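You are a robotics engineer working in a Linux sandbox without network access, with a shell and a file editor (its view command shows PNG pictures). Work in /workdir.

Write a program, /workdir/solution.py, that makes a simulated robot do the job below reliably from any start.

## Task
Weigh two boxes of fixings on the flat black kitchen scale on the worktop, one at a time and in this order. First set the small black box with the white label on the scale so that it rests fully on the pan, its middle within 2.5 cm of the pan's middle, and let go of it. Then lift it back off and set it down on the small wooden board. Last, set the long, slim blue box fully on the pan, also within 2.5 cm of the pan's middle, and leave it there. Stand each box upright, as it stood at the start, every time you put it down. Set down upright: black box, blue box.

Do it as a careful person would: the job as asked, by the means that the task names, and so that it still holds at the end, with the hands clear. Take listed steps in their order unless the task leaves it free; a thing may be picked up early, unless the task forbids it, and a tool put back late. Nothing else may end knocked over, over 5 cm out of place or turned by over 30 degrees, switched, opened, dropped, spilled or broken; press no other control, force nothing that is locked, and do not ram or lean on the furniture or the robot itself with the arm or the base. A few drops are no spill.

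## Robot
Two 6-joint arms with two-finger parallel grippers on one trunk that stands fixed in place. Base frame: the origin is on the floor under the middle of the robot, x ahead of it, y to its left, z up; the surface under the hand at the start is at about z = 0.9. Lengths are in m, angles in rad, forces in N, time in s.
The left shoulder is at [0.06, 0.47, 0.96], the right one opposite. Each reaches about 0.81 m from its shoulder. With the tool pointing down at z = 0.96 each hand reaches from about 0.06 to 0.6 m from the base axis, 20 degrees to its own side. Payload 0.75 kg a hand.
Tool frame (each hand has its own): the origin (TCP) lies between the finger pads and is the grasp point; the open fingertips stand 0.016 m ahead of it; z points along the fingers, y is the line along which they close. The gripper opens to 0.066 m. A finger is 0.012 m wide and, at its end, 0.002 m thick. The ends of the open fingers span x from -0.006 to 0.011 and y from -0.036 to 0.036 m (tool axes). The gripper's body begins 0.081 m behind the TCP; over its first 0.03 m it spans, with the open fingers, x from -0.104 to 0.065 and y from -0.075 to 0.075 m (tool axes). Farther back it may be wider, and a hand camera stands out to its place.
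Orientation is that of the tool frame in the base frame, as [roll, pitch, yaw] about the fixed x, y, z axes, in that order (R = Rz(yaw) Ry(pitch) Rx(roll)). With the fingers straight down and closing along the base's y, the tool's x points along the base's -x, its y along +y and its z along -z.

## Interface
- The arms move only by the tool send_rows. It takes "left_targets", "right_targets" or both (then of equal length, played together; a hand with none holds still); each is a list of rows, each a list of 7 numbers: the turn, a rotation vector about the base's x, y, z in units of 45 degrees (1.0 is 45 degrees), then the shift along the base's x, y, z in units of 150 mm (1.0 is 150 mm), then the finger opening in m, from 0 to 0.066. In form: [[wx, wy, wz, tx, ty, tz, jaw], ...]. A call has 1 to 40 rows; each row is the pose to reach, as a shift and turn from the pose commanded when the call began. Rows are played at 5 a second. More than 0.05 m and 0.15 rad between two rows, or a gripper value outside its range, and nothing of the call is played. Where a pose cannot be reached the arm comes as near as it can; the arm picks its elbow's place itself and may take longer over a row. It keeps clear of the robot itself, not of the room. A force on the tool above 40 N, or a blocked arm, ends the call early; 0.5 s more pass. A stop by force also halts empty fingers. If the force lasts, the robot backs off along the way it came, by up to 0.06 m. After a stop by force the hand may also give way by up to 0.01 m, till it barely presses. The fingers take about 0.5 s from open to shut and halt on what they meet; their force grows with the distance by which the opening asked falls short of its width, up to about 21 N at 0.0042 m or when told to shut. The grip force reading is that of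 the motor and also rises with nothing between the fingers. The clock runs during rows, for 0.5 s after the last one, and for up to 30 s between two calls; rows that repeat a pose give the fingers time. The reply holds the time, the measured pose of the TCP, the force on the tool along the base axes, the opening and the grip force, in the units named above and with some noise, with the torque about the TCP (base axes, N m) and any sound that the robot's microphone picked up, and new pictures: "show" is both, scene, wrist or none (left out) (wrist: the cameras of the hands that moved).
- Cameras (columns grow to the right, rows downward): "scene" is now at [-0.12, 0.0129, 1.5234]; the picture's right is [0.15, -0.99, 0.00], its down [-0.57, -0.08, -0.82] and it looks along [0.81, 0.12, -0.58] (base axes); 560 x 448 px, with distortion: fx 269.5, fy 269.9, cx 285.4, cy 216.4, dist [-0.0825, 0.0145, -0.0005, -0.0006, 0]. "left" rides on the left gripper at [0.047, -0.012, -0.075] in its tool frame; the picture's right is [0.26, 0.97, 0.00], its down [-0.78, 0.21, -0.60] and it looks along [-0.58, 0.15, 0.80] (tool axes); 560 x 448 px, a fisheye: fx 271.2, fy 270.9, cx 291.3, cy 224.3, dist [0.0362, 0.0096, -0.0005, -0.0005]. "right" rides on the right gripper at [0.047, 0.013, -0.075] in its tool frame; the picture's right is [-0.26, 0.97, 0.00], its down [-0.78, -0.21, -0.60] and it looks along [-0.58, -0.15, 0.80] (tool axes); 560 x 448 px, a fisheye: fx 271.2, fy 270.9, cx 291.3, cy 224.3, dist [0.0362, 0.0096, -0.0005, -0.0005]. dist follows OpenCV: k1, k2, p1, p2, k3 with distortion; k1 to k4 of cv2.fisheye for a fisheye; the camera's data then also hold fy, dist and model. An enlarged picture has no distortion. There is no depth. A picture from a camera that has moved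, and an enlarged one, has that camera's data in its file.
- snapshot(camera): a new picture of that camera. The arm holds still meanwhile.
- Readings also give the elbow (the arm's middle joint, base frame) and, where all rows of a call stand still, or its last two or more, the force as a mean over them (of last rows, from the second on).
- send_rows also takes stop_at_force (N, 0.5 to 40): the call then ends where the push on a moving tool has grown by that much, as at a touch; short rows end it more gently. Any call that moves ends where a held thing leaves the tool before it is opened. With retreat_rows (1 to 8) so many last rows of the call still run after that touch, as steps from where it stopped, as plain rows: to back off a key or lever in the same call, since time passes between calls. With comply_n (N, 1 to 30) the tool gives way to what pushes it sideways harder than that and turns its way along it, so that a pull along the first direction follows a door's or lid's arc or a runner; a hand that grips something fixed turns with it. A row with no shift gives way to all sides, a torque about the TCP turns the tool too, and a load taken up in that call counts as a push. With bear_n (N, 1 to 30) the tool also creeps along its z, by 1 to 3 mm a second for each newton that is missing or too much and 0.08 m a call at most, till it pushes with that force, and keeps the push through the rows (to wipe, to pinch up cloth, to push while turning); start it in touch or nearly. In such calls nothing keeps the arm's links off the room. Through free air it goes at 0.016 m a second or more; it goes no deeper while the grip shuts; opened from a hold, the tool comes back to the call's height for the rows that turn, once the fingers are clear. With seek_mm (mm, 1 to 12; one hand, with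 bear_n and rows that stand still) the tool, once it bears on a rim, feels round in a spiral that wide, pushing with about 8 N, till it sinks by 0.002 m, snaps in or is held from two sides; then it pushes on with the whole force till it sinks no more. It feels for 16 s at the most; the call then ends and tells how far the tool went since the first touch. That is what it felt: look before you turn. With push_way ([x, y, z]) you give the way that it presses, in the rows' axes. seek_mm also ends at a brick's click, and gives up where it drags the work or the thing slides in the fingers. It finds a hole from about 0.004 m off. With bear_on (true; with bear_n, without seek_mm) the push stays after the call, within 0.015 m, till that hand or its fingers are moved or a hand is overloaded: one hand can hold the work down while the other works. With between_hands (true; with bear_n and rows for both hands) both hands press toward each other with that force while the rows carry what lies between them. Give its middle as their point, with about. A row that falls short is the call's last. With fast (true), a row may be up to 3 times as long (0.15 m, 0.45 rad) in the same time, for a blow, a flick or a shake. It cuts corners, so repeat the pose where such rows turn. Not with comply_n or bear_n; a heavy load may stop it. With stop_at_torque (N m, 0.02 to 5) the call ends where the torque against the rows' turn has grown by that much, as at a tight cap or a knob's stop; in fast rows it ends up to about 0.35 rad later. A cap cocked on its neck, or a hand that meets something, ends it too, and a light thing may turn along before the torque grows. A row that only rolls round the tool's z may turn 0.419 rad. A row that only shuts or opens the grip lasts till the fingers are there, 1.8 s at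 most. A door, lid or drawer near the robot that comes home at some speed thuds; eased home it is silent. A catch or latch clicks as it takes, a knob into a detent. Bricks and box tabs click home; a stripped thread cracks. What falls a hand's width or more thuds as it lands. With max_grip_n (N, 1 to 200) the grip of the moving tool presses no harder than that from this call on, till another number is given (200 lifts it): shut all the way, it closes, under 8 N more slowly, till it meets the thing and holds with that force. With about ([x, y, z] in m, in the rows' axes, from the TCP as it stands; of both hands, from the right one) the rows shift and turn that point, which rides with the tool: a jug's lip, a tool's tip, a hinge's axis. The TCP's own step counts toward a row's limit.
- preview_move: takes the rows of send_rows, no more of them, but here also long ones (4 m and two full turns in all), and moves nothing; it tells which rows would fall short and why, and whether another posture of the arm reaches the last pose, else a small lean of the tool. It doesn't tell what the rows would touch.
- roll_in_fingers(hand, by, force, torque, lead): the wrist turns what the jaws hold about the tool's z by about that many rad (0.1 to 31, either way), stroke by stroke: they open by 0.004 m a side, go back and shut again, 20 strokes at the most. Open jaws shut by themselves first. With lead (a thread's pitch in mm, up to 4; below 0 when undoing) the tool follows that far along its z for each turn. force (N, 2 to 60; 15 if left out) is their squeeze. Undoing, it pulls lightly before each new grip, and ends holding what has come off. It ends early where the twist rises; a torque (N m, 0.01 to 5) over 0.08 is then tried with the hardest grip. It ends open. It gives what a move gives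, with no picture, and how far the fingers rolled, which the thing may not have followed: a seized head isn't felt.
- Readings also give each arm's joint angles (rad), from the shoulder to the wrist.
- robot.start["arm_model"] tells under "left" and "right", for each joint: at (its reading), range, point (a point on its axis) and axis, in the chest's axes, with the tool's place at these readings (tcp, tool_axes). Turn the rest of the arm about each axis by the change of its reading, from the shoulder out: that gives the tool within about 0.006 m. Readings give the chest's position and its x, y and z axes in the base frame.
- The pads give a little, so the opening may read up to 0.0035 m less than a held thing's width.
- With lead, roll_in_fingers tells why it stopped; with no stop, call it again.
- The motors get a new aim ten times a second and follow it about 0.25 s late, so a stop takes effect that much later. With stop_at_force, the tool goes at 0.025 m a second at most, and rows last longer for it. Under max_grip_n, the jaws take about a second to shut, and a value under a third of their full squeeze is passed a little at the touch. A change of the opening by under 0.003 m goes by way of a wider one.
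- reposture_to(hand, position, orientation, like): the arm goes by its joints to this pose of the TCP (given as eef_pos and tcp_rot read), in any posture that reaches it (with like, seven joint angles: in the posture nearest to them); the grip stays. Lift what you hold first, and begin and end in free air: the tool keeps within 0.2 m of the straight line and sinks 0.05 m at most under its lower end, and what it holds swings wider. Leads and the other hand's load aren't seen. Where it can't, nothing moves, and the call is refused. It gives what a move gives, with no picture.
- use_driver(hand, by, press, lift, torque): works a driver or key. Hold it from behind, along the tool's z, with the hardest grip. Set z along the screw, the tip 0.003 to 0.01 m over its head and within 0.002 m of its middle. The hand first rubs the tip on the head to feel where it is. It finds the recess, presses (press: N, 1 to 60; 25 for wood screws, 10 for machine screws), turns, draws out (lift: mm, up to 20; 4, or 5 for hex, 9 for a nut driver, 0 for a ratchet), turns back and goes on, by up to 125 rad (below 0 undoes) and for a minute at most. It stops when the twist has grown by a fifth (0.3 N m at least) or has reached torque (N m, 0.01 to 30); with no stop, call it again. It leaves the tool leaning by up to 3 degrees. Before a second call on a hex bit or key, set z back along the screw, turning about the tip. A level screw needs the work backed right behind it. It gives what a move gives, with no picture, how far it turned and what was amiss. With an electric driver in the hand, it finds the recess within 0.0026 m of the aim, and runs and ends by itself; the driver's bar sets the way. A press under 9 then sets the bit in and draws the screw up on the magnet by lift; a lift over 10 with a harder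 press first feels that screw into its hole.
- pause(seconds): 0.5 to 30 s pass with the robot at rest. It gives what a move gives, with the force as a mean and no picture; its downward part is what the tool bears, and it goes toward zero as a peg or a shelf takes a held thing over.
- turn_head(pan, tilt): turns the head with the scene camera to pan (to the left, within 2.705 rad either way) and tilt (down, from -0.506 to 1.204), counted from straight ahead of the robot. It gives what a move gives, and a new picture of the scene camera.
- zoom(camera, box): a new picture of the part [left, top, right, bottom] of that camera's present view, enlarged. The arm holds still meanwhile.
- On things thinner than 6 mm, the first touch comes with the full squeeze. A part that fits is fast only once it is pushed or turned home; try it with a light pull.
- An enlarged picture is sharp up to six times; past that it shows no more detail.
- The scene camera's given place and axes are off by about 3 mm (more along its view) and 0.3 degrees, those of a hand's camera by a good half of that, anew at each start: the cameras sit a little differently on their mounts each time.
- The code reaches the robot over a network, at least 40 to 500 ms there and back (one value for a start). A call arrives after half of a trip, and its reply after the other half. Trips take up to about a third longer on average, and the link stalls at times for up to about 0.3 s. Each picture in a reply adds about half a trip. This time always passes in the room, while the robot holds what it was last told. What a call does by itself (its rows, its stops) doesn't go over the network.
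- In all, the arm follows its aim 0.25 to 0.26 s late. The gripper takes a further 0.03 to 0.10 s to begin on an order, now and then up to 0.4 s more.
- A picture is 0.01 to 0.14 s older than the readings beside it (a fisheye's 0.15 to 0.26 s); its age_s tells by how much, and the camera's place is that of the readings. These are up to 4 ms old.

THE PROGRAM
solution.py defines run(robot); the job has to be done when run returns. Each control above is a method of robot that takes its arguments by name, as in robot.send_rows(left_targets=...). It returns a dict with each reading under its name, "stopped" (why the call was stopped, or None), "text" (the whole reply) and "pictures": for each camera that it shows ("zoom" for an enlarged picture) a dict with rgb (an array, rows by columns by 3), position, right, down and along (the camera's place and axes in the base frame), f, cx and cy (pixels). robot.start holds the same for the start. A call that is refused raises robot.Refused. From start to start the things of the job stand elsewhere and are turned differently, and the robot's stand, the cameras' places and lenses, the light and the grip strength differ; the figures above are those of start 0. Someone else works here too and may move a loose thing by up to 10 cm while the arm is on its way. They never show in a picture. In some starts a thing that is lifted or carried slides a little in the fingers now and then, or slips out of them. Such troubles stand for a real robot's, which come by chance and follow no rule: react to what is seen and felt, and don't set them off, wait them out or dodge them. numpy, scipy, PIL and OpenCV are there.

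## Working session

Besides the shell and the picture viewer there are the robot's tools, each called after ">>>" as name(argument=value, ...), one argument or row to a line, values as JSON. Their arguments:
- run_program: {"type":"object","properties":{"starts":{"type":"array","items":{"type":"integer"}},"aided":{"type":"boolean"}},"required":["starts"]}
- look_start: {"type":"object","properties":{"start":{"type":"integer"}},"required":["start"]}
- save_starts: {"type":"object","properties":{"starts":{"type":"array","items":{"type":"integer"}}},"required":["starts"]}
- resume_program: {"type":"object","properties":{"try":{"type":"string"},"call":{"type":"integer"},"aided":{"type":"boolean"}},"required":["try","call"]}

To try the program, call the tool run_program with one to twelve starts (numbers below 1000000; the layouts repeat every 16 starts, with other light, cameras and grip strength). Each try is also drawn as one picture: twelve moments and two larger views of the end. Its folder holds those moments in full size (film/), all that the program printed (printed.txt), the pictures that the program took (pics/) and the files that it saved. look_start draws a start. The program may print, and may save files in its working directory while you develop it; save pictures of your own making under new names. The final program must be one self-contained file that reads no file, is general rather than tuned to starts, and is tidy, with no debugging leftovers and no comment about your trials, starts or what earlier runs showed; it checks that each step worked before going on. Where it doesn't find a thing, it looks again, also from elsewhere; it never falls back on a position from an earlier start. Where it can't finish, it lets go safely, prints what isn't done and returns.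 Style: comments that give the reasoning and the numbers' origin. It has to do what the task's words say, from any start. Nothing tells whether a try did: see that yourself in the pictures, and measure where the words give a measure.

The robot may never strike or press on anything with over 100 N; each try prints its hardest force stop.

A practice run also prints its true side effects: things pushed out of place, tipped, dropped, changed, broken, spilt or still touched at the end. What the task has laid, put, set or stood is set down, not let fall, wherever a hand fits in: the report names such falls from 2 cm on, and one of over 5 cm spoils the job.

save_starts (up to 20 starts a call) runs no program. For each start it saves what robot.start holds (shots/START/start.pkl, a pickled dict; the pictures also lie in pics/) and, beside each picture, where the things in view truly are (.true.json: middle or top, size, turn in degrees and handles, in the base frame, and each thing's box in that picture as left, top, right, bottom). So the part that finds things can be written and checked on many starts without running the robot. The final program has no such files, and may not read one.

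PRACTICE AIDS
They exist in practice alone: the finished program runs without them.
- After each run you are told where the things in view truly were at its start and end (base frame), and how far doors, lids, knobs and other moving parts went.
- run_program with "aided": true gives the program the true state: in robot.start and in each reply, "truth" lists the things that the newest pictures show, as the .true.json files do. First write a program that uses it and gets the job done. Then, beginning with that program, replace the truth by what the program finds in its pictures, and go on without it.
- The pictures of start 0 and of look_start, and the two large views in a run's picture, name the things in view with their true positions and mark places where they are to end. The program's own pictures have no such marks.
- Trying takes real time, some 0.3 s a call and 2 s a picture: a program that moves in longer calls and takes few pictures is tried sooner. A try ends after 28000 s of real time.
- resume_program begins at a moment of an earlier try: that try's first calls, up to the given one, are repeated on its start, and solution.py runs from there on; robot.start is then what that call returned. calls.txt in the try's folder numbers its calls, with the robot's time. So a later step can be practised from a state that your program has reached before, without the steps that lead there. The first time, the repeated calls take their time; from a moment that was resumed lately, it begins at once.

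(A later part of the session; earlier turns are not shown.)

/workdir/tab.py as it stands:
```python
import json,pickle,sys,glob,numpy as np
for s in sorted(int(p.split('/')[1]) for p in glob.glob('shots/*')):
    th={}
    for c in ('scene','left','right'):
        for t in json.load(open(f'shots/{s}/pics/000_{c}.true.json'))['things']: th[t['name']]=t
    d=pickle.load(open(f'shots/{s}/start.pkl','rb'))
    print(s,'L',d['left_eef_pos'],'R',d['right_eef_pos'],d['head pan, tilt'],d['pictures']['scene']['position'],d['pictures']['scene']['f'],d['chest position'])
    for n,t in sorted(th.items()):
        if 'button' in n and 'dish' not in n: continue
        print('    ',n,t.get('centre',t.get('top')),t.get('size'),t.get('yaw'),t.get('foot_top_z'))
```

```bash
cd /workdir/dev; cat p3_find.py p5_scene.py wrap.py build.sh lg.py pt.py; ls
```

```text
# ---------------------------------------------------------------------------
# The worktop, and finding a thing anywhere on it
# ---------------------------------------------------------------------------

CELL = 0.01
GRID = np.stack(np.meshgrid(np.arange(0.15, 0.95, CELL), np.arange(-0.55, 0.551, CELL),
                            WORKTOP_Z, indexing="ij"), -1)[:, :, 0]


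class Worktop:
    """Which cells of GRID are worktop, told by its even grey in a wide picture."""

    def __init__(self, view):
        pixels = view.project(GRID)
        colours = np.log(view.read(cv2.GaussianBlur(view.rgb, (0, 0), 1), pixels))
        self.eye = view.pose[:3, 3]
        self.unseen = view.read(view.covered, pixels) > 0
        ahead = (np.abs(GRID[..., :2] - [0.6, 0]) < [0.2, 0.4]).all(-1) & ~self.unseen
        off = colours - np.median(colours[ahead], 0)
        plain = (np.abs(off.mean(-1)) < 0.3) & (np.ptp(off, axis=-1) < 0.12)
        plain = ndimage.binary_opening(plain & ~self.unseen, np.ones((4, 4)))
        labels, _ = ndimage.label(plain)
        self.bare = labels == np.bincount(labels[plain], minlength=2).argmax()
        hull = cv2.convexHull(np.argwhere(self.bare)[:, ::-1].astype(np.int32))
        self.span = cv2.fillConvexPoly(np.zeros(plain.shape, np.uint8), hull, 1) > 0
        self.margin = np.zeros(plain.shape)

    def complete(self, poses):
        """Cells under, close by (in shadow) or behind a thing are like the nearest seen one."""
        unknown = self.unseen.copy()
        for thing, pose in poses.items():
            unknown |= (thing.distance(pose, GRID) < 0.04) | thing.hides(pose, self.eye, GRID, 0.03)
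        nearest = ndimage.distance_transform_edt(unknown & self.span & ~self.bare,
                                                 return_distances=False, return_indices=True)
        whole = ndimage.binary_fill_holes(self.bare[tuple(nearest)])    # the sink reaches beyond GRID
        self.margin = CELL * ndimage.distance_transform_edt(np.pad(whole, 1))[1:-1, 1:-1]

    def room(self, points):
        """How far the points are from the worktop's edges and from the sink."""
        return View.read(self.margin, ((points[..., :2] - GRID[0, 0, :2]) / CELL)[..., ::-1])


def rest_on_support(thing, pose, poses):
    """The pose, moved up or down onto what lies under its middle."""
    ground = np.full(pose.shape[:-2], WORKTOP_Z)
    for plate in (SCALE, BOARD):
        if plate in poses and thing not in (SCALE, BOARD):
            local = to_local(poses[plate], pose[..., None, :3, 3])[..., 0, :2]
            ground = np.where((np.abs(local) < plate.half[:2]).all(-1),
                              WORKTOP_Z + 2 * plate.half[2], ground)
    return shifted(pose, (ground - thing.lowest(pose))[..., None] * UP)


def attitudes(fallen):
    """The ways in which a block may stand, or lie, at every 10 degrees."""
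    sides = [np.eye(3)]
    if fallen:
        sides = [turn(axis, angle * DEG) for axis, angle in ((0, 90), (0, -90), (1, 90), (1, -90), (0, 180))]
    return [turn(2, yaw * DEG) @ side for side in sides for yaw in range(0, 360, 10)]


def search(view, thing, poses, worktop, fallen=False):
    """The best fit of a thing that rests anywhere in view, or None. Every place that shows
    its colour is tried in every attitude; the best few by their edges are then refined."""
    gap = 0.008 * view.picture["f"]         # px; half a cell and half a step of turn
    tones = view.tones(gap / 2.5)
    bare = view.project(GRID[worktop.bare])
    grey = np.median(view.read(tones, bare)[view.read(view.covered, bare) == 0], 0)
    alike = np.exp(-(((tones - grey - thing.colour) / [0.5, 0.22]) ** 2).sum(-1))
    nearby = cv2.blur(alike, (round(7 * gap),) * 2)
    edges = thing.edges[::len(thing.edges) // 70]
    tried, scores = [], []
    for attitude in attitudes(fallen):
        where = rest_on_support(thing, make_pose(attitude, GRID[worktop.span]), poses)
        middle = view.project(where[:, :3, 3])
        inside = ((middle > 0) & (middle < view.covered.shape[::-1])).all(-1)
        where = where[inside & ((view.read(nearby, middle) > 0.15) | (view.read(view.covered, middle) > 0))]
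        _, pixels, normal, size, shown, seen = view.outline(thing, where, poses, edges)
        step = view.step_across(tones, pixels, normal, edges["contrast"], gap)
        # The thing's own colour is inside its outline, and outside a bright mark.
        own_side = np.where(edges["contrast"][:, :1] > 0, gap, -gap)
        step = np.minimum(step, 2 * view.read(alike, pixels + own_side * normal))
        tried.append(where)
        scores.append(((step - 0.25) * size * seen).sum(-1) / np.sqrt((size * shown).sum(-1)))
    tried, scores = np.concatenate(tried), np.concatenate(scores)
    fits = []
    while len(fits) < 6 and len(scores):
        best = tried[scores.argmax()]
        fits.append(Fit(view, {**poses, thing: best}, {thing: spread(0, 6, 0.007, 0)}))
        apart = twist_between(best, tried)
        keep = (length(apart[:, :3]) > 25 * DEG) | (length(apart[:, 3:]) > 0.025)
        tried, scores = tried[keep], scores[keep]
    return max(fits, key=lambda fit: fit.merit(thing), default=None)


# ---------------------------------------------------------------------------
# Keeping track of the things with the head camera
# ---------------------------------------------------------------------------

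# Pan and tilt of the head: the first shows the whole worktop, the others are for looking again.
HEAD_POSES = ((0.0, 0.75), (0.3, 0.7), (-0.3, 0.7))


class Scene:
    """poses: where the things rest; a box in a hand is not among them."""

    def __init__(self, robot, arms):
        self.robot, self.arms = robot, arms
        self.poses = {}
        self.head_error, self.calibrated = np.eye(4), False
        self.wide = self.wide_view(HEAD_POSES[0])
        self.worktop = Worktop(self.wide)

    def pose_of(self, box):
        return next((arm.box_pose for arm in self.arms if arm.box is box), self.poses.get(box))

    def without(self, *things):
        return {thing: pose for thing, pose in self.poses.items() if thing not in things}

    def cover_robot(self, view, arms):
        for arm in arms:
            view.cover_balls(arm.balls(arm.joints), BALL_RADII + 0.012)
            if arm.box:
                view.cover_thing(arm.box, arm.box_pose, 0.01)
        return view

    def head_view(self, picture):
        return self.cover_robot(View(picture, camera_pose(picture) @ self.head_error), self.arms)

    def wide_view(self, head_pose):
        pan, tilt = head_pose
        return self.head_view(self.robot.turn_head(pan=pan, tilt=tilt)["pictures"]["scene"])

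    def close_view(self):
        """An enlarged picture of just the things; a pixel is about a millimetre in it."""
        pixels = self.wide.project(np.concatenate([to_world(pose, thing.corners)
                                                   for thing, pose in self.poses.items()]))
        size = np.array(self.wide.covered.shape[::-1])
        half = size * np.clip((np.ptp(pixels, axis=0) / size).max() / 2 + 0.03, 0.15, 0.5)
        middle = np.clip((pixels.min(0) + pixels.max(0)) / 2, half, size - half)
        box = [int(value) for value in (*(middle - half), *(middle + half))]
        return self.head_view(self.robot.zoom(camera="scene", box=box)["pictures"]["zoom"])

    def calibrate(self):
        """The things' known sizes tell how the head camera sits, above all how high."""
        view = self.close_view()
        before = view.pose
        in_camera_axes = block_diag(before[:3, :3], before[:3, :3])
        fit = Fit(view, self.poses, dict.fromkeys(self.poses, spread(0, 1.5, 0.003, 0)),
                  in_camera_axes @ spread(0.2, 0.2, 0.002, 0.007))
        if fit.share(*self.poses) > 0.6:
            self.poses = fit.poses
            self.head_error = self.head_error @ np.linalg.inv(before) @ view.pose
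        self.worktop.complete(self.poses)
        self.calibrated = True

    def compare(self):
        """For each thing that the arms leave in view: its pose now, or None if it is not
        within some centimetres of where it was."""
        view, poses = self.close_view(), {}
        for thing in self.poses:
            near, far = (Fit(view, self.poses, {thing: spread(0, yaw, across, 0)})
                         for yaw, across in ((2, 0.003), (6, 0.015)))
            fit = far if far.share(thing) > near.share(thing) + 0.12 and far.found[thing] > near.found[thing] else near
            if near.seen[thing] > 0.12 * view.picture["f"]:     # about 0.1 m of edge
                poses[thing] = fit.poses[thing] if fit.share(thing) > 0.55 else None
        return poses

    def disturbed(self):
        """Has someone moved a thing?"""
        return any(pose is None or thing.apart(pose, self.poses[thing]) > 0.012
                   for thing, pose in self.compare().items())

    def track(self):
        """Refine the poses; returns the things that have to be searched for."""
        poses = self.compare()
        self.poses.update({thing: pose for thing, pose in poses.items() if pose is not None})
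        return [thing for thing in THINGS if thing in poses and poses[thing] is None]

    def find(self, things):
        """Search the last wide picture for these things; returns those not found."""
        poses = self.without(*things)
        for thing in things:
            fit = search(self.wide, thing, poses, self.worktop)
            if thing in BOXES and (fit is None or fit.share(thing) < 0.8):
                fits = [fit, search(self.wide, thing, poses, self.worktop, fallen=True)]
                fit = max(filter(None, fits), key=lambda fit: fit.merit(thing), default=None)
            if fit and fit.share(thing) > 0.6:
                poses[thing] = fit.poses[thing]
        self.poses.update(poses)
        return [thing for thing in things if thing not in poses]

    def refresh(self):
        """Bring all poses up to date, looking again from elsewhere for what is missing."""
        missing = self.track() if self.calibrated else THINGS
        for head_pose in HEAD_POSES:
            if missing:
                self.wide = self.wide_view(head_pose)
                missing = self.find(missing)
                if not missing and not self.calibrated:
                    self.calibrate()
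                missing = missing or self.track()
        if missing:
            raise Setback("the " + " and the ".join(thing.name for thing in missing) + " cannot be found")




# ======================= development wrapper =======================
import pickle, time, traceback, sys
np.set_printoptions(precision=1, suppress=True, linewidth=200)
TN = {'brad box': BLACK_BOX, 'shim box': BLUE_BOX, 'kitchen scale': SCALE, 'veneered panel': BOARD}
UU = np.array([1 / DEG] * 3 + [1000] * 3)
DBG = dict(n=0, log=[], truth={}, pics=0, t=0, fits=[], scene=None, quiet=False)
LINES = []
def say(*a): LINES.append(f"[{DBG['n']} {DBG['t']:.0f}s] " + ' '.join(map(str, a)))
def pp(p): return f"({p[0,3]*1e3:.1f},{p[1,3]*1e3:.1f},{p[2,3]*1e3:.1f}) yaw {np.arctan2(p[1,0],p[0,0])/DEG:.1f} tilt {tilt_of(p)/DEG:.1f}"
class Proxy:
    def __init__(s, r): s.r = r; s.start = r.start; s.Refused = r.Refused; s.see(r.start)
    def see(s, reply):
        for t in reply.get('truth') or []:
            if t['name'] in TN and 'centre' in t:
                v = (tuple(t['centre']), t.get('yaw'), t.get('tilt'))
                if DBG['truth'].get(t['name']) != v: say('      TRUTH', TN[t['name']].name, *v)
                DBG['truth'][t['name']] = v
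    def __getattr__(s, name):
        def call(**kw):
            reply = getattr(s.r, name)(**kw); DBG['n'] += 1; DBG['t'] = reply.get('time', DBG['t'])
            DBG['log'].append((DBG['n'], name, kw, {k: v for k, v in reply.items() if k != 'pictures'}))
            if reply.get('stopped'): say('STOPPED', reply['stopped'])
            for line in reply.get('text', '').split('\n'):
                if 'sound' in line or 'hear' in line: say('SOUND', line)
            s.see(reply); return reply
        return call
def overlay(view, poses, things, tag):
    im = (255 * (np.asarray(view.picture['rgb']) / 255.) ** .7).astype(np.uint8); im[view.covered > 0, 0] //= 2
    for t in things:
        _, px, n, _, _, seen = view.outline(t, poses[t], poses)
        if not seen.any(): continue
        m, ok = view.nearest_edges(px[seen], n[seen], t.edges['contrast'][seen], 2.5)
        for p, g in zip(px[seen], ok & (abs(m) < 1.5)): cv2.circle(im, tuple(np.round(p * 16).astype(int).tolist()), 18, (0, 255, 0) if g else (255, 0, 0), -1, cv2.LINE_AA, 4)
    cv2.putText(im, f"{DBG['n']} {tag}", (5, 16), 0, .5, (255, 255, 0), 1)
    cv2.imwrite(f"o_{DBG['n']:03d}_{tag}.jpg", im[..., ::-1])
_fit = Fit.__init__
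def fit_init(self, view, poses, spreads, camera_spread=None, pivot=None):
    who = sys._getframe(1).f_code.co_name; pose0 = view.pose; poses0 = dict(poses)
    _fit(self, view, poses, spreads, camera_spread, pivot)
    if who == '<genexpr>': who = sys._getframe(2).f_code.co_name
    if who == 'search': return
    if who == 'compare' and list(spreads.values())[0][3, 3] > .01 and self.strain < .5: return
    DBG['fits'].append(dict(n=DBG['n'], who=who, picture=view.picture, covered=np.packbits(view.covered), pose=pose0, poses={t.name: p for t, p in poses0.items()},
                            spreads={t.name: p for t, p in spreads.items()}, camera_spread=camera_spread, pivot=pivot, truth=dict(DBG['truth'])))
    say('   fit', who, ' '.join(f"{t.name[:4]} {self.share(t):.2f}/{self.seen[t]:.0f}" for t in spreads), f"strain {self.strain:.1f}",
        self.twist * UU if camera_spread is not None else '', *[twist_between(poses0[t], self.poses[t]) * UU for t in spreads if len(spreads) == 1 and t is not FINGERS])
    overlay(view, self.poses, list(self.poses) if who == 'compare' else list(spreads), who)
Fit.__init__ = fit_init
def traced(name, after=None):
    f = globals()[name]
    def g(*a, **k):
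        if not after: say(name)
        r = f(*a, **k)
        if after: say(name, after(r, *a))
        return r
    globals()[name] = g
def desc(m):
    t0, t1 = m.start @ m.grip, m.end @ m.grip
    az = lambda t: round(np.arctan2(t[1, 2], t[0, 2]) / DEG)
    return f"{m.arm.name} {m.box.name[:4]} lean {round(180-tilt_of(t0)/DEG)} az {az(t0)}->{az(t1)} {m.start[:2,3]*1e3}->{m.end[:2,3]*1e3}"
traced('plan', lambda r, *a: f"{r[0]:.2f} " + ' | '.join(desc(m) for m in r[1]))
traced('pick', lambda r, sc, arm, *a: f"width {arm.width} box {pp(arm.box_pose)}")
traced('check_hold', lambda r, *a: f"width {a[-1].width} box {pp(a[-1].box_pose)}")
traced('lower', lambda r, *a: f"box {pp(a[-2].box_pose)} wanted {pp(a[-1])}")
traced('sight', lambda r, sc, arm, *a: f"{r is not None and pp(r)} " + (f"held {pp(arm.box_pose)}" if arm.box else ''))
traced('is_placed', lambda r, sc, box, plate: f"{r} {box.name} {plate.name} {np.array(seat(box, sc.poses[box], plate, sc.poses[plate]))*1e3}")
traced('search', lambda r, v, t, *a: f"{t.name} {pp(r.poses[t])} share {r.share(t):.2f}/{r.seen[t]:.0f} merit {r.merit(t):.0f}" if r else 'none')
_refresh = Scene.refresh
def refresh(self, *a, **k):
    r = _refresh(self, *a, **k); say('refresh', r, '; '.join(f"{t.name[:4]} {pp(p)}" for t, p in self.poses.items())); return r
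Scene.refresh = refresh
_sb = Setback.__init__
def sb(self, *a): say('SETBACK', *a); _sb(self, *a)
Setback.__init__ = sb
_run = run
def run(robot):
    try: _run(Proxy(robot))
    except Exception: traceback.print_exc(file=sys.stdout)
    say('END cpu', round(time.process_time()))
    open('trace.txt', 'w').write('\n'.join(LINES) + '\n')
    for l in LINES:
        if any(k in l for k in ('SETBACK', 'STOPPED', 'is_placed', 'SOUND')): print(l[:130])
    pickle.dump((DBG['log'], DBG['fits']), open('log.pkl', 'wb'))
#!/bin/sh
cd /workdir/dev
cat p1_geo.py p2_vis.py p3_find.py p4_arm.py p5_scene.py p6_plan.py p7_job.py > ../solution.py
[ "$1" = final ] || cat wrap.py >> ../solution.py
cd ..; python3 -c "import solution" && wc -l solution.py
import sys; sys.path.insert(0,'/workdir')
from pt import *
def load(r): return pickle.load(open(f'/workdir/runs/{r}/log.pkl','rb'))
SH={'left':np.array([.06,.47,.96]),'right':np.array([.06,-.47,.96])}
if __name__=='__main__':
    log,fits=load(sys.argv[1]); a,b=map(int,sys.argv[2:4]); np.set_printoptions(precision=3)
    for n,name,kw,r in log:
        if name=='send_rows' and a<=n<=b:
            h='left' if 'left_targets' in kw else 'right'; rows=np.array(kw[h+'_targets'])
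            print(n,h[0],len(rows),(rows[-1,3:6]*150).round(1),(np.array(r[h+'_eef_pos'])*1e3).round(1),inverse(shifted(rpose(h,r),-SH[h])),r[h+'_ft_force'],round(float(length(np.array(r[h+'_ft_force'])))),r[h+'_width'],r[h+'_grip_force'])
from vt import *
for f in ('p3_find','p4_arm','p5_scene','p6_plan'): exec(open(f'/workdir/dev/{f}.py').read())
class FakeTop:
    eye=np.array([-.124,0,1.51])
    def __init__(s,front,sink): s.front,s.sink=front,sink
    def room(s,p): return np.maximum(0,np.minimum(p[...,0]-s.front,s.sink-p[...,1]))
class FakeRobot:
    def __init__(s,st): s.start=st
def fake(s):
    sc=Scene.__new__(Scene); r=FakeRobot(tk.start(s)); sc.arms=[Arm(r,h) for h in('left','right')]; sc.poses=tposes(s)
    sc.worktop=FakeTop(tk.truth(s)['dishwasher start button']['centre'][0]-.023,{2:.36,6:.29}.get(s,.42)); return sc
def park_of(arm): return inverse(make_pose(turn(2,-arm.side*55*DEG)@turn(1,155*DEG),np.array([.30,.38*arm.side,1.18])-arm.shoulder))
def desc(m):
    t0,t1=m.start@m.grip,m.end@m.grip
    az=lambda t: round(np.arctan2(t[1,2],t[0,2])/DEG)
    return f"{m.arm.name[0].upper()} {m.box.name[:4]} lean {round(180-tilt_of(t0)/DEG)} az {az(t0)}->{az(t1)} {m.start[:2,3]}->{m.end[:2,3]}"
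def simulate(sc,routes=True,verbose=True):
    n=0
    for box,plate in ((BLACK_BOX,SCALE),(BLACK_BOX,BOARD),(BLUE_BOX,SCALE)):
        for k in range(6):
            t0=time.time(); m=next_move(sc,box,plate); t1=time.time(); a=m.arm; o=sc.without(m.box); n+=1
            hc=hold_cost(a,m.box,m.grip[None],np.array([m.start,m.end]),o)[0]; txt=''
            if routes:
                r1=route(sc,a,park_of(a),a.joints_for(backed(m.start@m.grip,STAND_OFF)),sc.poses)
                r2=route(sc,a,*a.joints_for(lifted(m.box,np.array([m.start,m.end]))@m.grip),o,m.box,m.grip)
                r3=route(sc,a,a.joints_for(backed(m.end@m.grip,STAND_OFF)),park_of(a),{**o,m.box:m.end})
                ob=[b for b in BOXES if b is not m.box][0]
                txt=' '.join('NONE' if r is None else f"{1e3*(ob.distance(o[ob],a.balls(r))-BALL_RADII).min():.0f}" for r in(r1,r2,r3))
                if r2 is not None: txt+=f" rise {1e3*(m.box.lowest(a.pose_at(r2)@np.linalg.inv(m.grip)).max()-CARRY_Z):.0f}"
            sc.poses[m.box]=m.end; off,ins=seat(m.box,m.end,plate,sc.poses[plate])
            if verbose: print('   ',desc(m),hc,txt,f'off {off*1e3:.0f}' if ins>0 else '',f'{t1-t0:.1f}s {time.time()-t1:.1f}s')
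            if m.box is box and ins>0: break
        else: raise Setback('loop')
    return n
if __name__=='__main__':
    for s in range(16):
        print(s)
        try: simulate(fake(s))
        except Setback as e: print('   FAIL',e)
build.sh
ed.py
err.pkl
fingers_left.npy
fingers_right.npy
kin.py
lg.py
ov.py
p1_geo.py
p2_vis.py
p3_find.py
p4_arm.py
p5_scene.py
p6_plan.py
p7_job.py
pt.py
sheet.py
t1.py
t10.py
t11.py
t12.py
t13.py
t14.py
t2.py
t3.py
t4.py
t5.py
t6.py
t7.py
t8.py
t9.py
tk.py
vt.py
wrap.py
```

```bash
cd /workdir/runs; ls; for s in 0 ; do echo == $s; cut -c1-210 008_start$s/trace.txt | grep -v '   fit' | head -60; done
```

```text
002_start3
003_start3
004_start0
005_start0
005_start1
005_start2
005_start3
005_start4
005_start5
005_start6
005_start7
006_start0
006_start9
007_start0
007_start1
008_start0
008_start1
008_start2
008_start3
008_start4
008_start5
008_start6
008_start7
== 0
[0 0s]       TRUTH black box (0.358, 0.021, 0.942) -90.0 0
[0 0s]       TRUTH board (0.615, -0.01, 0.909) -10.0 0
[0 0s]       TRUTH blue box (0.403, 0.157, 1.01) 154.0 0
[0 0s]       TRUTH scale (0.48, -0.23, 0.909) -90.0 0
[6 16s] search blue box (405.8,158.7,1010.0) yaw 153.9 tilt 0.0 share 0.96/217 merit 176
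[6 16s] search scale (480.4,-229.2,909.0) yaw -90.2 tilt 0.0 share 1.00/252 merit 233
[6 16s] search board (620.6,-9.3,909.0) yaw 170.5 tilt 0.0 share 0.99/146 merit 126
[6 16s] search black box (359.1,22.3,942.5) yaw -90.0 tilt 0.0 share 0.93/223 merit 175
[8 16s] refresh None blue (405.2,159.0,1010.0) yaw 154.9 tilt 0.0; scal (478.9,-229.7,909.0) yaw -89.9 tilt 0.0; boar (617.8,-9.1,909.0) yaw 170.2 tilt 0.0; blac (358.7,22.2,942.5) yaw -90.2 tilt 0.0
[9 16s] sight False 
[10 16s] sight False 
[10 16s] plan 1.34 right blac lean 38 az 0->0 [358.7  22.2]->[ 496.9 -229.6]
[15 33s] sight (358.8,21.0,942.5) yaw -90.2 tilt 0.0 
[17 36s] sight (359.1,21.4,942.5) yaw -90.0 tilt 0.0 
[21 42s] sight (359.1,21.6,942.5) yaw -90.2 tilt 0.0 
[23 46s]       TRUTH black box (0.358, 0.021, 0.943) -90.0 0
[23 46s] pick width 0.0548 box (359.1,21.5,942.5) yaw -90.2 tilt 0.2
[24 48s]       TRUTH black box (0.358, 0.021, 0.983) -91.0 1
[25 48s] check_hold width 0.0548 box (358.3,22.0,984.4) yaw -90.0 tilt 0.6
[27 54s]       TRUTH black box (0.497, -0.229, 0.995) -91.0 2
[28 54s] check_hold width 0.0548 box (495.9,-228.0,995.2) yaw -90.3 tilt 1.5
[28 54s] sight False held (493.3,-228.1,994.9) yaw -89.9 tilt 1.8
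[30 57s]       TRUTH black box (0.5, -0.233, 0.98) -91.0 1
[31 58s]       TRUTH black box (0.499, -0.232, 0.971) -91.0 0
[32 60s]       TRUTH black box (0.501, -0.23, 0.966) -91.0 0
[33 61s]       TRUTH black box (0.501, -0.23, 0.962) -91.0 0
[34 62s]       TRUTH black box (0.502, -0.23, 0.96) -91.0 0
[35 64s]       TRUTH black box (0.503, -0.229, 0.96) -91.0 0
[35 64s] lower box (498.7,-228.9,960.7) yaw -89.8 tilt 1.0 wanted (496.9,-229.6,960.5) yaw -90.2 tilt 0.0
[42 79s] refresh None blue (405.3,159.0,1010.0) yaw 154.9 tilt 0.0; scal (479.0,-229.7,909.0) yaw -90.0 tilt 0.0; boar (617.7,-9.1,909.0) yaw 170.2 tilt 0.0; blac (502.8,-229.3,960.5) yaw -90.6 tilt 0.0
[42 79s] is_placed True black box scale [ 5.9 18.8]
[42 79s] plan 1.43 right blac lean 65 az -1->19 [ 502.8 -229.3]->[617.7  -9.1]
[42 79s] SETBACK the right arm has no clear way
[45 84s] refresh None blue (405.3,159.0,1010.0) yaw 155.0 tilt 0.0; scal (479.0,-229.7,909.0) yaw -90.0 tilt 0.0; boar (617.7,-9.1,909.0) yaw 170.2 tilt 0.0; blac (502.9,-229.3,960.5) yaw -90.7 tilt 0.0
[45 84s] plan 1.43 right blac lean 65 az -1->19 [ 502.9 -229.3]->[617.7  -9.1]
[45 84s] SETBACK the right arm has no clear way
[46 84s] refresh None blue (405.3,159.0,1010.0) yaw 155.0 tilt 0.0; scal (479.0,-229.7,909.0) yaw -90.0 tilt 0.0; boar (617.7,-9.1,909.0) yaw 170.2 tilt 0.0; blac (502.9,-229.3,960.5) yaw -90.6 tilt 0.0
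[46 84s] plan 1.43 right blac lean 65 az -1->19 [ 502.9 -229.3]->[617.7  -9.1]
[46 84s] SETBACK the right arm has no clear way
[47 84s] refresh None blue (405.3,159.0,1010.0) yaw 155.0 tilt 0.0; scal (479.1,-229.7,909.0) yaw -90.0 tilt 0.0; boar (617.7,-9.1,909.0) yaw 170.2 tilt 0.0; blac (502.9,-229.3,960.5) yaw -90.7 tilt 0.0
[47 84s] plan 1.43 right blac lean 65 az -1->19 [ 502.9 -229.3]->[617.7  -9.1]
[47 84s] SETBACK the right arm has no clear way
[48 84s] refresh None blue (405.3,159.0,1010.0) yaw 155.0 tilt 0.0; scal (479.0,-229.7,909.0) yaw -90.0 tilt 0.0; boar (617.7,-9.1,909.0) yaw 170.2 tilt 0.0; blac (502.9,-229.3,960.5) yaw -90.7 tilt 0.0
[48 84s] plan 1.43 right blac lean 65 az -1->19 [ 502.9 -229.3]->[617.7  -9.1]
[48 84s] SETBACK the right arm has no clear way
[49 84s] refresh None blue (405.3,159.0,1010.0) yaw 154.9 tilt 0.0; scal (479.0,-229.7,909.0) yaw -90.0 tilt 0.0; boar (617.7,-9.1,909.0) yaw 170.2 tilt 0.0; blac (502.9,-229.3,960.5) yaw -90.6 tilt 0.0
[49 84s] plan 1.43 right blac lean 65 az -1->19 [ 502.9 -229.3]->[617.7  -9.1]
[49 84s] SETBACK the right arm has no clear way
[50 84s] refresh None blue (405.3,159.0,1010.0) yaw 155.0 tilt 0.0; scal (479.0,-229.7,909.0) yaw -90.0 tilt 0.0; boar (617.7,-9.1,909.0) yaw 170.2 tilt 0.0; blac (502.9,-229.3,960.5) yaw -90.7 tilt 0.0
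[50 84s] plan 1.43 right blac lean 65 az -1->19 [ 502.9 -229.3]->[617.7  -9.1]
[50 84s] SETBACK the right arm has no clear way
[51 84s] refresh None blue (405.3,159.0,1010.0) yaw 155.0 tilt 0.0; scal (479.0,-229.7,909.0) yaw -90.0 tilt 0.0; boar (617.7,-9.1,909.0) yaw 170.2 tilt 0.0; blac (502.9,-229.3,960.5) yaw -90.7 tilt 0.0
[51 84s] plan 1.43 right blac lean 65 az -1->19 [ 502.9 -229.3]->[617.7  -9.1]
[51 84s] SETBACK the right arm has no clear way
[52 84s] refresh None blue (405.3,159.0,1010.0) yaw 155.0 tilt 0.0; scal (479.0,-229.7,909.0) yaw -90.0 tilt 0.0; boar (617.7,-9.1,909.0) yaw 170.2 tilt 0.0; blac (502.9,-229.3,960.5) yaw -90.7 tilt 0.0
[52 84s] END cpu 22
```

```bash
cd /workdir/runs; for s in 1 5 6; do echo == $s; cut -c1-200 008_start$s/trace.txt | grep -E 'TRUTH|SETBACK|plan|STOP' | head -50; done; cd ..; python3 tab.py
```

```text
== 1
[0 0s]       TRUTH black box (0.346, 0.084, 0.942) -90.0 0
[0 0s]       TRUTH board (0.587, 0.219, 0.909) -179.0 0
[0 0s]       TRUTH blue box (0.369, 0.22, 1.01) 115.0 0
[0 0s]       TRUTH scale (0.473, -0.08, 0.909) -90.0 0
[10 17s] plan 1.40 left blac lean 65 az 0->-20 [349.8  87.7]->[494.4 -76.5]
[23 52s]       TRUTH black box (0.346, 0.083, 0.943) -90.0 0
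[24 54s]       TRUTH black box (0.346, 0.084, 0.981) -90.0 1
[27 61s]       TRUTH black box (0.488, -0.083, 0.974) -109.0 2
[30 64s]       TRUTH black box (0.489, -0.083, 0.967) -110.0 2
[31 65s]       TRUTH black box (0.491, -0.081, 0.962) -110.0 1
[32 67s]       TRUTH black box (0.491, -0.082, 0.961) -110.0 1
[34 70s]       TRUTH black box (0.491, -0.082, 0.96) -110.0 0
[40 86s] plan 3.46 right blac lean 65 az -20->80 [495.4 -77.9]->[510.  80.] | left blac lean 65 az -100->-80 [510.  80.]->[591.4 225.8]
[40 86s] plan 1.51 left blac lean 65 az -20->0 [495.4 -77.9]->[591.4 225.8]
[54 115s]       TRUTH black box (0.491, -0.081, 0.961) -110.0 0
[55 117s]       TRUTH black box (0.49, -0.08, 0.97) -110.0 2
[56 117s]       TRUTH black box (0.49, -0.08, 0.971) -110.0 2
[58 126s]       TRUTH black box (0.539, 0.086, 0.977) -46.0 4
[59 133s]       TRUTH black box (0.509, 0.077, 0.99) -9.0 2
[62 136s]       TRUTH black box (0.507, 0.076, 0.947) -9.0 2
[63 138s]       TRUTH black box (0.505, 0.08, 0.943) -10.0 1
[64 140s]       TRUTH black box (0.505, 0.08, 0.942) -10.0 0
[65 141s]       TRUTH black box (0.504, 0.08, 0.942) -9.0 0
[72 158s] plan 1.41 left blac lean 65 az -99->-79 [508.5  83.8]->[591.6 225.2]
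[75 167s]       TRUTH black box (0.414, 0.094, 0.942) -9.0 0
[76 167s] SETBACK something has been moved
[82 179s] plan 3.08 right blac lean 57 az 81->81 [417.6  98.3]->[510.  80.] | left blac lean 65 az -99->-79 [510.  80.]->[591.4 226. ]
[82 179s] plan 1.32 left blac lean 48 az -99->-79 [417.6  98.3]->[591.4 226. ]
[100 214s]       TRUTH black box (0.412, 0.094, 0.942) -9.0 0
[101 217s]       TRUTH black box (0.411, 0.096, 0.965) -9.0 2
[104 222s]       TRUTH black box (0.507, 0.077, 0.967) -10.0 1
[107 226s]       TRUTH black box (0.508, 0.077, 0.942) -11.0 0
[108 228s]       TRUTH black box (0.506, 0.077, 0.943) -10.0 1
[110 231s]       TRUTH black box (0.506, 0.077, 0.943) -10.0 0
[111 233s]       TRUTH black box (0.506, 0.077, 0.942) -10.0 0
[112 234s]       TRUTH black box (0.503, 0.077, 0.942) -10.0 0
[118 249s] plan 1.43 left blac lean 65 az -100->-80 [507.3  81.3]->[591.5 226.1]
[132 275s]       TRUTH black box (0.502, 0.077, 0.943) -10.0 0
[133 278s]       TRUTH black box (0.503, 0.077, 0.973) -10.0 1
[135 278s]       TRUTH black box (0.503, 0.077, 0.974) -10.0 1
[136 283s]       TRUTH black box (0.588, 0.221, 0.985) 9.0 1
[139 286s]       TRUTH black box (0.587, 0.22, 0.976) 10.0 1
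[140 287s]       TRUTH black box (0.586, 0.216, 0.971) 10.0 1
[141 289s]       TRUTH black box (0.586, 0.217, 0.971) 10.0 1
[142 290s]       TRUTH black box (0.586, 0.217, 0.968) 10.0 1
[143 292s]       TRUTH black box (0.587, 0.217, 0.962) 10.0 1
[144 293s]       TRUTH black box (0.587, 0.216, 0.961) 10.0 0
[145 295s]       TRUTH black box (0.587, 0.216, 0.96) 10.0 0
[153 312s] plan 1.61 left blue lean 75 az -65->-65 [373.3 224.8]->[494.9 -76.4]
[165 338s]       TRUTH blue box (0.368, 0.22, 1.049) 114.0 0
== 5
[0 0s]       TRUTH black box (0.4, 0.072, 0.942) -90.0 0
[0 0s]       TRUTH board (0.704, 0.128, 0.909) -80.0 0
[0 0s]       TRUTH blue box (0.374, 0.18, 1.01) 28.0 0
[0 0s]       TRUTH scale (0.471, -0.08, 0.909) -90.0 0
[10 16s] plan 2.18 left blac lean 65 az 0->-20 [399.1  72.9]->[487.1 -79.9]
[13 34s]       TRUTH black box (0.354, 0.095, 0.942) -90.0 0
[15 34s] SETBACK the black box is not where it was
[19 47s] plan 2.29 left blac lean 65 az 0->-20 [352.6  96.7]->[487.1 -79.9]
[33 72s]       TRUTH black box (0.354, 0.095, 0.943) -90.0 0
[34 74s]       TRUTH black box (0.353, 0.095, 0.98) -90.0 1
[37 80s]       TRUTH black box (0.486, -0.085, 0.972) -109.0 2
[38 80s]       TRUTH black box (0.486, -0.085, 0.972) -110.0 2
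[40 82s]       TRUTH black box (0.487, -0.083, 0.962) -110.0 2
[41 84s]       TRUTH black box (0.488, -0.082, 0.961) -110.0 1
[43 88s]       TRUTH black box (0.488, -0.082, 0.96) -110.0 0
[49 103s] plan 3.75 left blac lean 65 az -21->-41 [487.1 -82. ]->[705.2 129. ]
[49 103s] plan 1.68 left blac lean 65 az -21->-1 [487.1 -82. ]->[705.2 129. ]
[49 103s] plan 1.19 left blue lean 25 az 28->28 [373.9 181.8]->[480. 320.]
[61 127s]       TRUTH blue box (0.374, 0.181, 1.01) 28.0 0
[62 130s]       TRUTH blue box (0.373, 0.181, 1.054) 28.0 0
[65 134s]       TRUTH blue box (0.481, 0.315, 1.049) 28.0 2
[67 134s]       TRUTH blue box (0.481, 0.315, 1.048) 28.0 2
[68 138s]       TRUTH blue box (0.482, 0.319, 1.023) 28.0 1
[69 139s]       TRUTH blue box (0.483, 0.319, 1.018) 28.0 0
[70 140s]       TRUTH blue box (0.481, 0.318, 1.013) 28.0 0
[71 142s]       TRUTH blue box (0.481, 0.318, 1.01) 28.0 0
[73 144s]       TRUTH blue box (0.482, 0.319, 1.01) 28.0 1
[74 146s]       TRUTH blue box (0.481, 0.318, 1.01) 28.0 0
[79 158s] plan 1.71 left blac lean 65 az -21->-1 [487.2 -81.9]->[705.6 129.2]
[92 181s]       TRUTH black box (0.488, -0.083, 0.961) -111.0 0
[93 183s]       TRUTH black box (0.488, -0.083, 0.971) -111.0 1
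[95 183s]       TRUTH black box (0.488, -0.083, 0.972) -111.0 1
[96 189s]       TRUTH black box (0.707, 0.128, 0.99) -91.0 2
[99 191s]       TRUTH black box (0.709, 0.128, 0.976) -90.0 1
[100 193s]       TRUTH black box (0.708, 0.127, 0.967) -90.0 1
[101 194s]       TRUTH black box (0.709, 0.127, 0.961) -91.0 1
[102 196s]       TRUTH black box (0.71, 0.127, 0.961) -90.0 0
[103 197s]       TRUTH black box (0.71, 0.126, 0.96) -91.0 0
[110 216s] plan 1.69 left blue lean 75 az 28->-32 [481.9 320.8]->[487.5 -79.8]
[123 240s]       TRUTH blue box (0.482, 0.317, 1.01) 28.0 1
[124 243s]       TRUTH blue box (0.481, 0.317, 1.048) 28.0 2
[127 250s]       TRUTH blue box (0.484, -0.081, 1.04) -32.0 2
[129 250s]       TRUTH blue box (0.484, -0.081, 1.041) -32.0 2
[130 253s]       TRUTH blue box (0.486, -0.082, 1.038) -32.0 1
[131 254s]       TRUTH blue box (0.488, -0.079, 1.031) -32.0 1
[132 256s]       TRUTH blue box (0.489, -0.08, 1.028) -32.0 0
[134 259s]       TRUTH blue box (0.488, -0.08, 1.028) -32.0 0
[135 262s]       TRUTH blue box (0.489, -0.08, 1.028) -32.0 0
== 6
[0 0s]       TRUTH black box (0.482, 0.033, 0.942) -90.0 0
[0 0s]       TRUTH board (0.641, 0.187, 0.909) 72.0 0
[0 0s]       TRUTH blue box (0.47, 0.167, 1.01) 174.0 0
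[0 0s]       TRUTH scale (0.53, -0.133, 0.909) -90.0 0
[10 17s] plan 1.33 right blac lean 65 az 0->0 [475.1  36.3]->[ 541.5 -130.1]
[13 36s]       TRUTH black box (0.554, 0.016, 0.942) -92.0 0
[14 36s] SETBACK something has been moved
[17 47s] plan 1.69 right blac lean 65 az -1->-1 [547.4  20. ]->[ 541.5 -130.1]
[21 58s] SETBACK something has been moved
[24 68s] plan 1.69 right blac lean 65 az -1->-1 [547.4  20. ]->[ 541.5 -130.1]
[38 95s]       TRUTH black box (0.554, 0.017, 0.943) -91.0 0
[39 97s]       TRUTH black box (0.555, 0.019, 0.986) -91.0 1
[40 97s]       TRUTH black box (0.555, 0.019, 0.987) -91.0 1
[42 97s] plan 1.21 right blac lean 64 az -1->-1 [546.5  20.2]->[ 541.6 -130. ]
[43 101s] STOPPED stopped in row 4 (right hand): the force on the tool passed its limit at 40 N (the readings are from after the stop); the commanded pose is now the measured one
[43 101s]       TRUTH black box (0.558, 0.012, 0.963) -91.0 2
[44 102s] STOPPED stopped in row 4 (right hand): the force on the tool passed its limit at 40 N (the readings are from after the stop); the commanded pose is now the measured one
[44 102s]       TRUTH black box (0.56, 0.006, 0.95) -91.0 3
[45 104s] STOPPED stopped in row 4 (right hand): the force on the tool passed its limit at 40 N (the readings are from after the stop); the commanded pose is now the measured one
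[45 104s]       TRUTH black box (0.558, 0.005, 0.947) -92.0 4
[46 105s] STOPPED stopped in row 4 (right hand): the force on the tool passed its limit at 40 N (the readings are from after the stop); the commanded pose is now the measured one
[46 105s]       TRUTH black box (0.561, 0.001, 0.952) -92.0 3
[46 105s] SETBACK the right arm was stopped in row 4 (right hand): the force on the tool passed its limit at 40 N (the readings are from after the stop); the commanded pose is now the measured one
0 L [0.2828, 0.0675, 1.1339] R [0.3085, -0.1735, 1.1341] [0.147, 0.616] [-0.12    0.0129  1.5234] 269.5 [-0.0, -0.0, 0.9601]
     brad box [0.358, 0.021, 0.942] [0.055, 0.09, 0.085] -90.0 [0.9, 0.985]
     dishwasher start button [0.293, -0.258, 0.78] None None None
     kitchen scale [0.48, -0.23, 0.909] [0.17, 0.22, 0.018] -90.0 [0.9, 0.918]
     kitchen scale pan [0.498, -0.23, 0.918] [0.146, 0.14] -90.0 None
     shim box [0.403, 0.157, 1.01] [0.045, 0.04, 0.22] 154.0 [0.9, 1.12]
     veneered panel [0.615, -0.01, 0.909] [0.2, 0.13, 0.018] -10.0 [0.9, 0.918]
1 L [0.3105, 0.1721, 1.1338] R [0.2835, -0.0631, 1.1341] [-0.059, 0.84] [-0.1284 -0.0046  1.5047] 263.0 [-0.0001, 0.0001, 0.9601]
     brad box [0.346, 0.084, 0.942] [0.055, 0.09, 0.085] -90.0 [0.9, 0.985]
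     dishwasher start button [0.293, -0.108, 0.78] None None None
     kitchen scale [0.473, -0.08, 0.909] [0.17, 0.22, 0.018] -90.0 [0.9, 0.918]
     kitchen scale pan [0.491, -0.08, 0.918] [0.146, 0.14] -90.0 None
     shim box [0.369, 0.22, 1.01] [0.045, 0.04, 0.22] 115.0 [0.9, 1.12]
     veneered panel [0.587, 0.219, 0.909] [0.2, 0.13, 0.018] -179.0 [0.9, 0.918]
2 L [0.2632, 0.1231, 1.1342] R [0.279, -0.081, 1.134] [-0.058, 0.784] [-0.1257 -0.0046  1.5091] 259.4 [-0.0, 0.0, 0.96]
     brad box [0.406, 0.009, 0.942] [0.055, 0.09, 0.085] -90.0 [0.9, 0.985]
     dishwasher start button [0.343, -0.208, 0.78] None None None
     kitchen scale [0.48, -0.127, 0.909] [0.17, 0.22, 0.018] -90.0 [0.9, 0.918]
     kitchen scale pan [0.498, -0.127, 0.918] [0.146, 0.14] -90.0 None
     shim box [0.383, 0.24, 1.01] [0.045, 0.04, 0.22] -134.0 [0.9, 1.12]
     veneered panel [0.603, 0.141, 0.909] [0.2, 0.13, 0.018] 42.0 [0.9, 0.918]
3 L [0.2658, 0.1176, 1.134] R [0.2756, -0.0907, 1.1341] [0.033, 0.719] [-0.1228  0.0028  1.5146] 277.5 [-0.0001, 0.0002, 0.9601]
     brad box [0.427, 0.024, 0.942] [0.055, 0.09, 0.085] -90.0 [0.9, 0.985]
     dishwasher start button [0.343, -0.058, 0.78] None None None
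     kitchen scale [0.48, -0.14, 0.909] [0.17, 0.22, 0.018] -90.0 [0.9, 0.918]
     kitchen scale pan [0.498, -0.14, 0.918] [0.146, 0.14] -90.0 None
     shim box [0.358, 0.117, 1.01] [0.045, 0.04, 0.22] 49.0 [0.9, 1.12]
     veneered panel [0.704, 0.141, 0.909] [0.2, 0.13, 0.018] 152.0 [0.9, 0.918]
4 L [0.3004, 0.4701, 1.1579] R [0.3101, -0.2814, 1.1352] [-0.115, 0.782] [-0.126  -0.0094  1.5094] 319.9 [-0.0001, 0.0, 0.9599]
     brad box [0.347, -0.162, 0.942] [0.055, 0.09, 0.085] -90.0 [0.9, 0.985]
     dishwasher start button [0.293, -0.258, 0.78] None None None
     kitchen scale [0.43, -0.307, 0.909] [0.17, 0.22, 0.018] -90.0 [0.9, 0.918]
     kitchen scale pan [0.448, -0.307, 0.918] [0.146, 0.14] -90.0 None
     shim box [0.365, -0.054, 1.01] [0.045, 0.04, 0.22] -92.0 [0.9, 1.12]
     veneered panel [0.635, -0.186, 0.909] [0.2, 0.13, 0.018] -101.0 [0.9, 0.918]
5 L [0.2593, 0.1308, 1.134] R [0.2674, -0.1125, 1.134] [0.279, 0.621] [-0.1226  0.0243  1.5229] 283.2 [-0.0001, -0.0001, 0.9599]
     brad box [0.4, 0.072, 0.942] [0.055, 0.09, 0.085] -90.0 [0.9, 0.985]
     dishwasher start button [0.293, -0.108, 0.78] None None None
     kitchen scale [0.471, -0.08, 0.909] [0.17, 0.22, 0.018] -90.0 [0.9, 0.918]
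     kitchen scale pan [0.489, -0.08, 0.918] [0.146, 0.14] -90.0 None
     shim box [0.374, 0.18, 1.01] [0.045, 0.04, 0.22] 28.0 [0.9, 1.12]
     veneered panel [0.704, 0.128, 0.909] [0.2, 0.13, 0.018] -80.0 [0.9, 0.918]
6 L [0.2584, 0.1325, 1.1345] R [0.2719, -0.1007, 1.1342] [0.236, 0.668] [-0.1232  0.02    1.5189] 316.0 [0.0001, 0.0001, 0.96]
     brad box [0.482, 0.033, 0.942] [0.055, 0.09, 0.085] -90.0 [0.9, 0.985]
     dishwasher start button [0.393, -0.258, 0.78] None None None
     kitchen scale [0.53, -0.133, 0.909] [0.17, 0.22, 0.018] -90.0 [0.9, 0.918]
     kitchen scale pan [0.548, -0.133, 0.918] [0.146, 0.14] -90.0 None
     shim box [0.47, 0.167, 1.01] [0.045, 0.04, 0.22] 174.0 [0.9, 1.12]
     veneered panel [0.641, 0.187, 0.909] [0.2, 0.13, 0.018] 72.0 [0.9, 0.918]
7 L [0.2569, 0.1346, 1.1355] R [0.2759, -0.092, 1.1338] [-0.033, 0.934] [-0.1334 -0.0024  1.4975] 306.6 [-0.0001, -0.0001, 0.96]
     brad box [0.304, 0.013, 0.942] [0.055, 0.09, 0.085] -90.0 [0.9, 0.985]
     dishwasher start button [0.293, -0.108, 0.78] None None None
     kitchen scale [0.43, -0.172, 0.909] [0.17, 0.22, 0.018] -90.0 [0.9, 0.918]
     kitchen scale pan [0.448, -0.172, 0.918] [0.146, 0.14] -90.0 None
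     shim box [0.342, 0.211, 1.01] [0.045, 0.04, 0.22] 135.0 [0.9, 1.12]
     veneered panel [0.544, 0.089, 0.909] [0.2, 0.13, 0.018] 8.0 [0.9, 0.918]
8 L [0.2708, 0.1052, 1.1346] R [0.2711, -0.1031, 1.134] [0.262, 0.579] [-0.121   0.0231  1.5268] 287.0 [0.0002, 0.0, 0.9599]
     brad box [0.409, 0.031, 0.942] [0.055, 0.09, 0.085] -90.0 [0.9, 0.985]
     dishwasher start button [0.343, -0.158, 0.78] None None None
     kitchen scale [0.43, -0.13, 0.909] [0.17, 0.22, 0.018] -90.0 [0.9, 0.918]
     kitchen scale pan [0.448, -0.13, 0.918] [0.146, 0.14] -90.0 None
     shim box [0.406, 0.232, 1.01] [0.045, 0.04, 0.22] -140.0 [0.9, 1.12]
     veneered panel [0.668, 0.079, 0.909] [0.2, 0.13, 0.018] 121.0 [0.9, 0.918]
9 L [0.2736, 0.098, 1.1339] R [0.2933, -0.1984, 1.1355] [-0.051, 0.808] [-0.1268 -0.0041  1.5073] 293.7 [-0.0001, 0.0, 0.96]
     brad box [0.336, -0.015, 0.942] [0.055, 0.09, 0.085] -90.0 [0.9, 0.985]
     dishwasher start button [0.293, -0.108, 0.78] None None None
     kitchen scale [0.43, -0.246, 0.909] [0.17, 0.22, 0.018] -90.0 [0.9, 0.918]
     kitchen scale pan [0.448, -0.246, 0.918] [0.146, 0.14] -90.0 None
     shim box [0.381, 0.165, 1.01] [0.045, 0.04, 0.22] -81.0 [0.9, 1.12]
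     veneered panel [0.614, 0.018, 0.909] [0.2, 0.13, 0.018] -127.0 [0.9, 0.918]
10 L [0.2658, 0.1168, 1.1339] R [0.2706, -0.1044, 1.134] [0.164, 0.81] [-0.1279  0.0132  1.507 ] 323.7 [0.0, 0.0, 0.9602]
     brad box [0.375, -0.006, 0.942] [0.055, 0.09, 0.085] -90.0 [0.9, 0.985]
     dishwasher start button [0.293, -0.208, 0.78] None None None
     kitchen scale [0.43, -0.145, 0.909] [0.17, 0.22, 0.018] -90.0 [0.9, 0.918]
     kitchen scale pan [0.448, -0.145, 0.918] [0.146, 0.14] -90.0 None
     shim box [0.365, 0.212, 1.01] [0.045, 0.04, 0.22] 121.0 [0.9, 1.12]
     veneered panel [0.53, 0.177, 0.909] [0.2, 0.13, 0.018] 162.0 [0.9, 0.918]
11 L [0.3053, 0.1801, 1.1341] R [0.2755, -0.092, 1.1339] [0.021, 0.684] [-0.1214  0.0019  1.5175] 334.8 [0.0001, -0.0002, 0.9599]
     brad box [0.374, 0.077, 0.942] [0.055, 0.09, 0.085] -90.0 [0.9, 0.985]
     dishwasher start button [0.293, -0.208, 0.78] None None None
     kitchen scale [0.43, -0.071, 0.909] [0.17, 0.22, 0.018] -90.0 [0.9, 0.918]
     kitchen scale pan [0.448, -0.071, 0.918] [0.146, 0.14] -90.0 None
     screw clamp [0.599, 0.288, 1.471] [0.022, 0.082, 0.196] -90.0 [1.372, 1.57]
     shim box [0.379, 0.181, 1.01] [0.045, 0.04, 0.22] 9.0 [0.9, 1.12]
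     veneered panel [0.658, 0.235, 0.909] [0.2, 0.13, 0.018] -77.0 [0.9, 0.918]
12 L [0.2814, 0.0713, 1.134] R [0.2582, -0.1315, 1.1346] [-0.03, 0.806] [-0.1266 -0.0024  1.5074] 258.0 [0.0, 0.0001, 0.9598]
     brad box [0.307, -0.083, 0.942] [0.055, 0.09, 0.085] -90.0 [0.9, 0.985]
     dishwasher start button [0.293, -0.208, 0.78] None None None
     kitchen scale [0.43, -0.225, 0.909] [0.17, 0.22, 0.018] -90.0 [0.9, 0.918]
     kitchen scale pan [0.448, -0.225, 0.918] [0.146, 0.14] -90.0 None
     shim box [0.332, 0.143, 1.01] [0.045, 0.04, 0.22] -144.0 [0.9, 1.12]
     veneered panel [0.649, 0.076, 0.909] [0.2, 0.13, 0.018] -107.0 [0.9, 0.918]
13 L [0.2614, 0.1269, 1.1603] R [0.2736, -0.0961, 1.1333] [-0.127, 0.829] [-0.1284 -0.0101  1.5056] 254.3 [-0.0001, -0.0001, 0.9601]
     brad box [0.404, 0.066, 0.942] [0.055, 0.09, 0.085] -90.0 [0.9, 0.985]
     dishwasher start button [0.343, -0.208, 0.78] None None None
     kitchen scale [0.48, -0.062, 0.909] [0.17, 0.22, 0.018] -90.0 [0.9, 0.918]
     kitchen scale pan [0.498, -0.062, 0.918] [0.146, 0.14] -90.0 None
     shim box [0.413, 0.209, 1.01] [0.045, 0.04, 0.22] 79.0 [0.9, 1.12]
     veneered panel [0.697, 0.147, 0.909] [0.2, 0.13, 0.018] -164.0 [0.9, 0.918]
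14 L [0.277, 0.0874, 1.1331] R [0.2984, -0.1912, 1.1348] [-0.068, 0.817] [-0.1273 -0.0055  1.5066] 253.0 [-0.0001, -0.0, 0.96]
     brad box [0.434, -0.063, 0.942] [0.055, 0.09, 0.085] -90.0 [0.9, 0.985]
     dishwasher start button [0.343, -0.258, 0.78] None None None
     kitchen scale [0.53, -0.23, 0.909] [0.17, 0.22, 0.018] -90.0 [0.9, 0.918]
     kitchen scale pan [0.548, -0.23, 0.918] [0.146, 0.14] -90.0 None
     shim box [0.422, 0.035, 1.01] [0.045, 0.04, 0.22] -175.0 [0.9, 1.12]
     veneered panel [0.676, 0.107, 0.909] [0.2, 0.13, 0.018] 66.0 [0.9, 0.918]
15 L [0.274, 0.0957, 1.1342] R [0.2658, -0.1159, 1.1346] [-0.147, 0.663] [-0.1216 -0.0126  1.5192] 308.7 [-0.0001, 0.0, 0.9601]
     brad box [0.354, -0.006, 0.942] [0.055, 0.09, 0.085] -90.0 [0.9, 0.985]
     dishwasher start button [0.343, -0.208, 0.78] None None None
     kitchen scale [0.48, -0.213, 0.909] [0.17, 0.22, 0.018] -90.0 [0.9, 0.918]
     kitchen scale pan [0.498, -0.213, 0.918] [0.146, 0.14] -90.0 None
     shim box [0.374, 0.191, 1.01] [0.045, 0.04, 0.22] -4.0 [0.9, 1.12]
     veneered panel [0.623, 0.009, 0.909] [0.2, 0.13, 0.018] -92.0 [0.9, 0.918]
```

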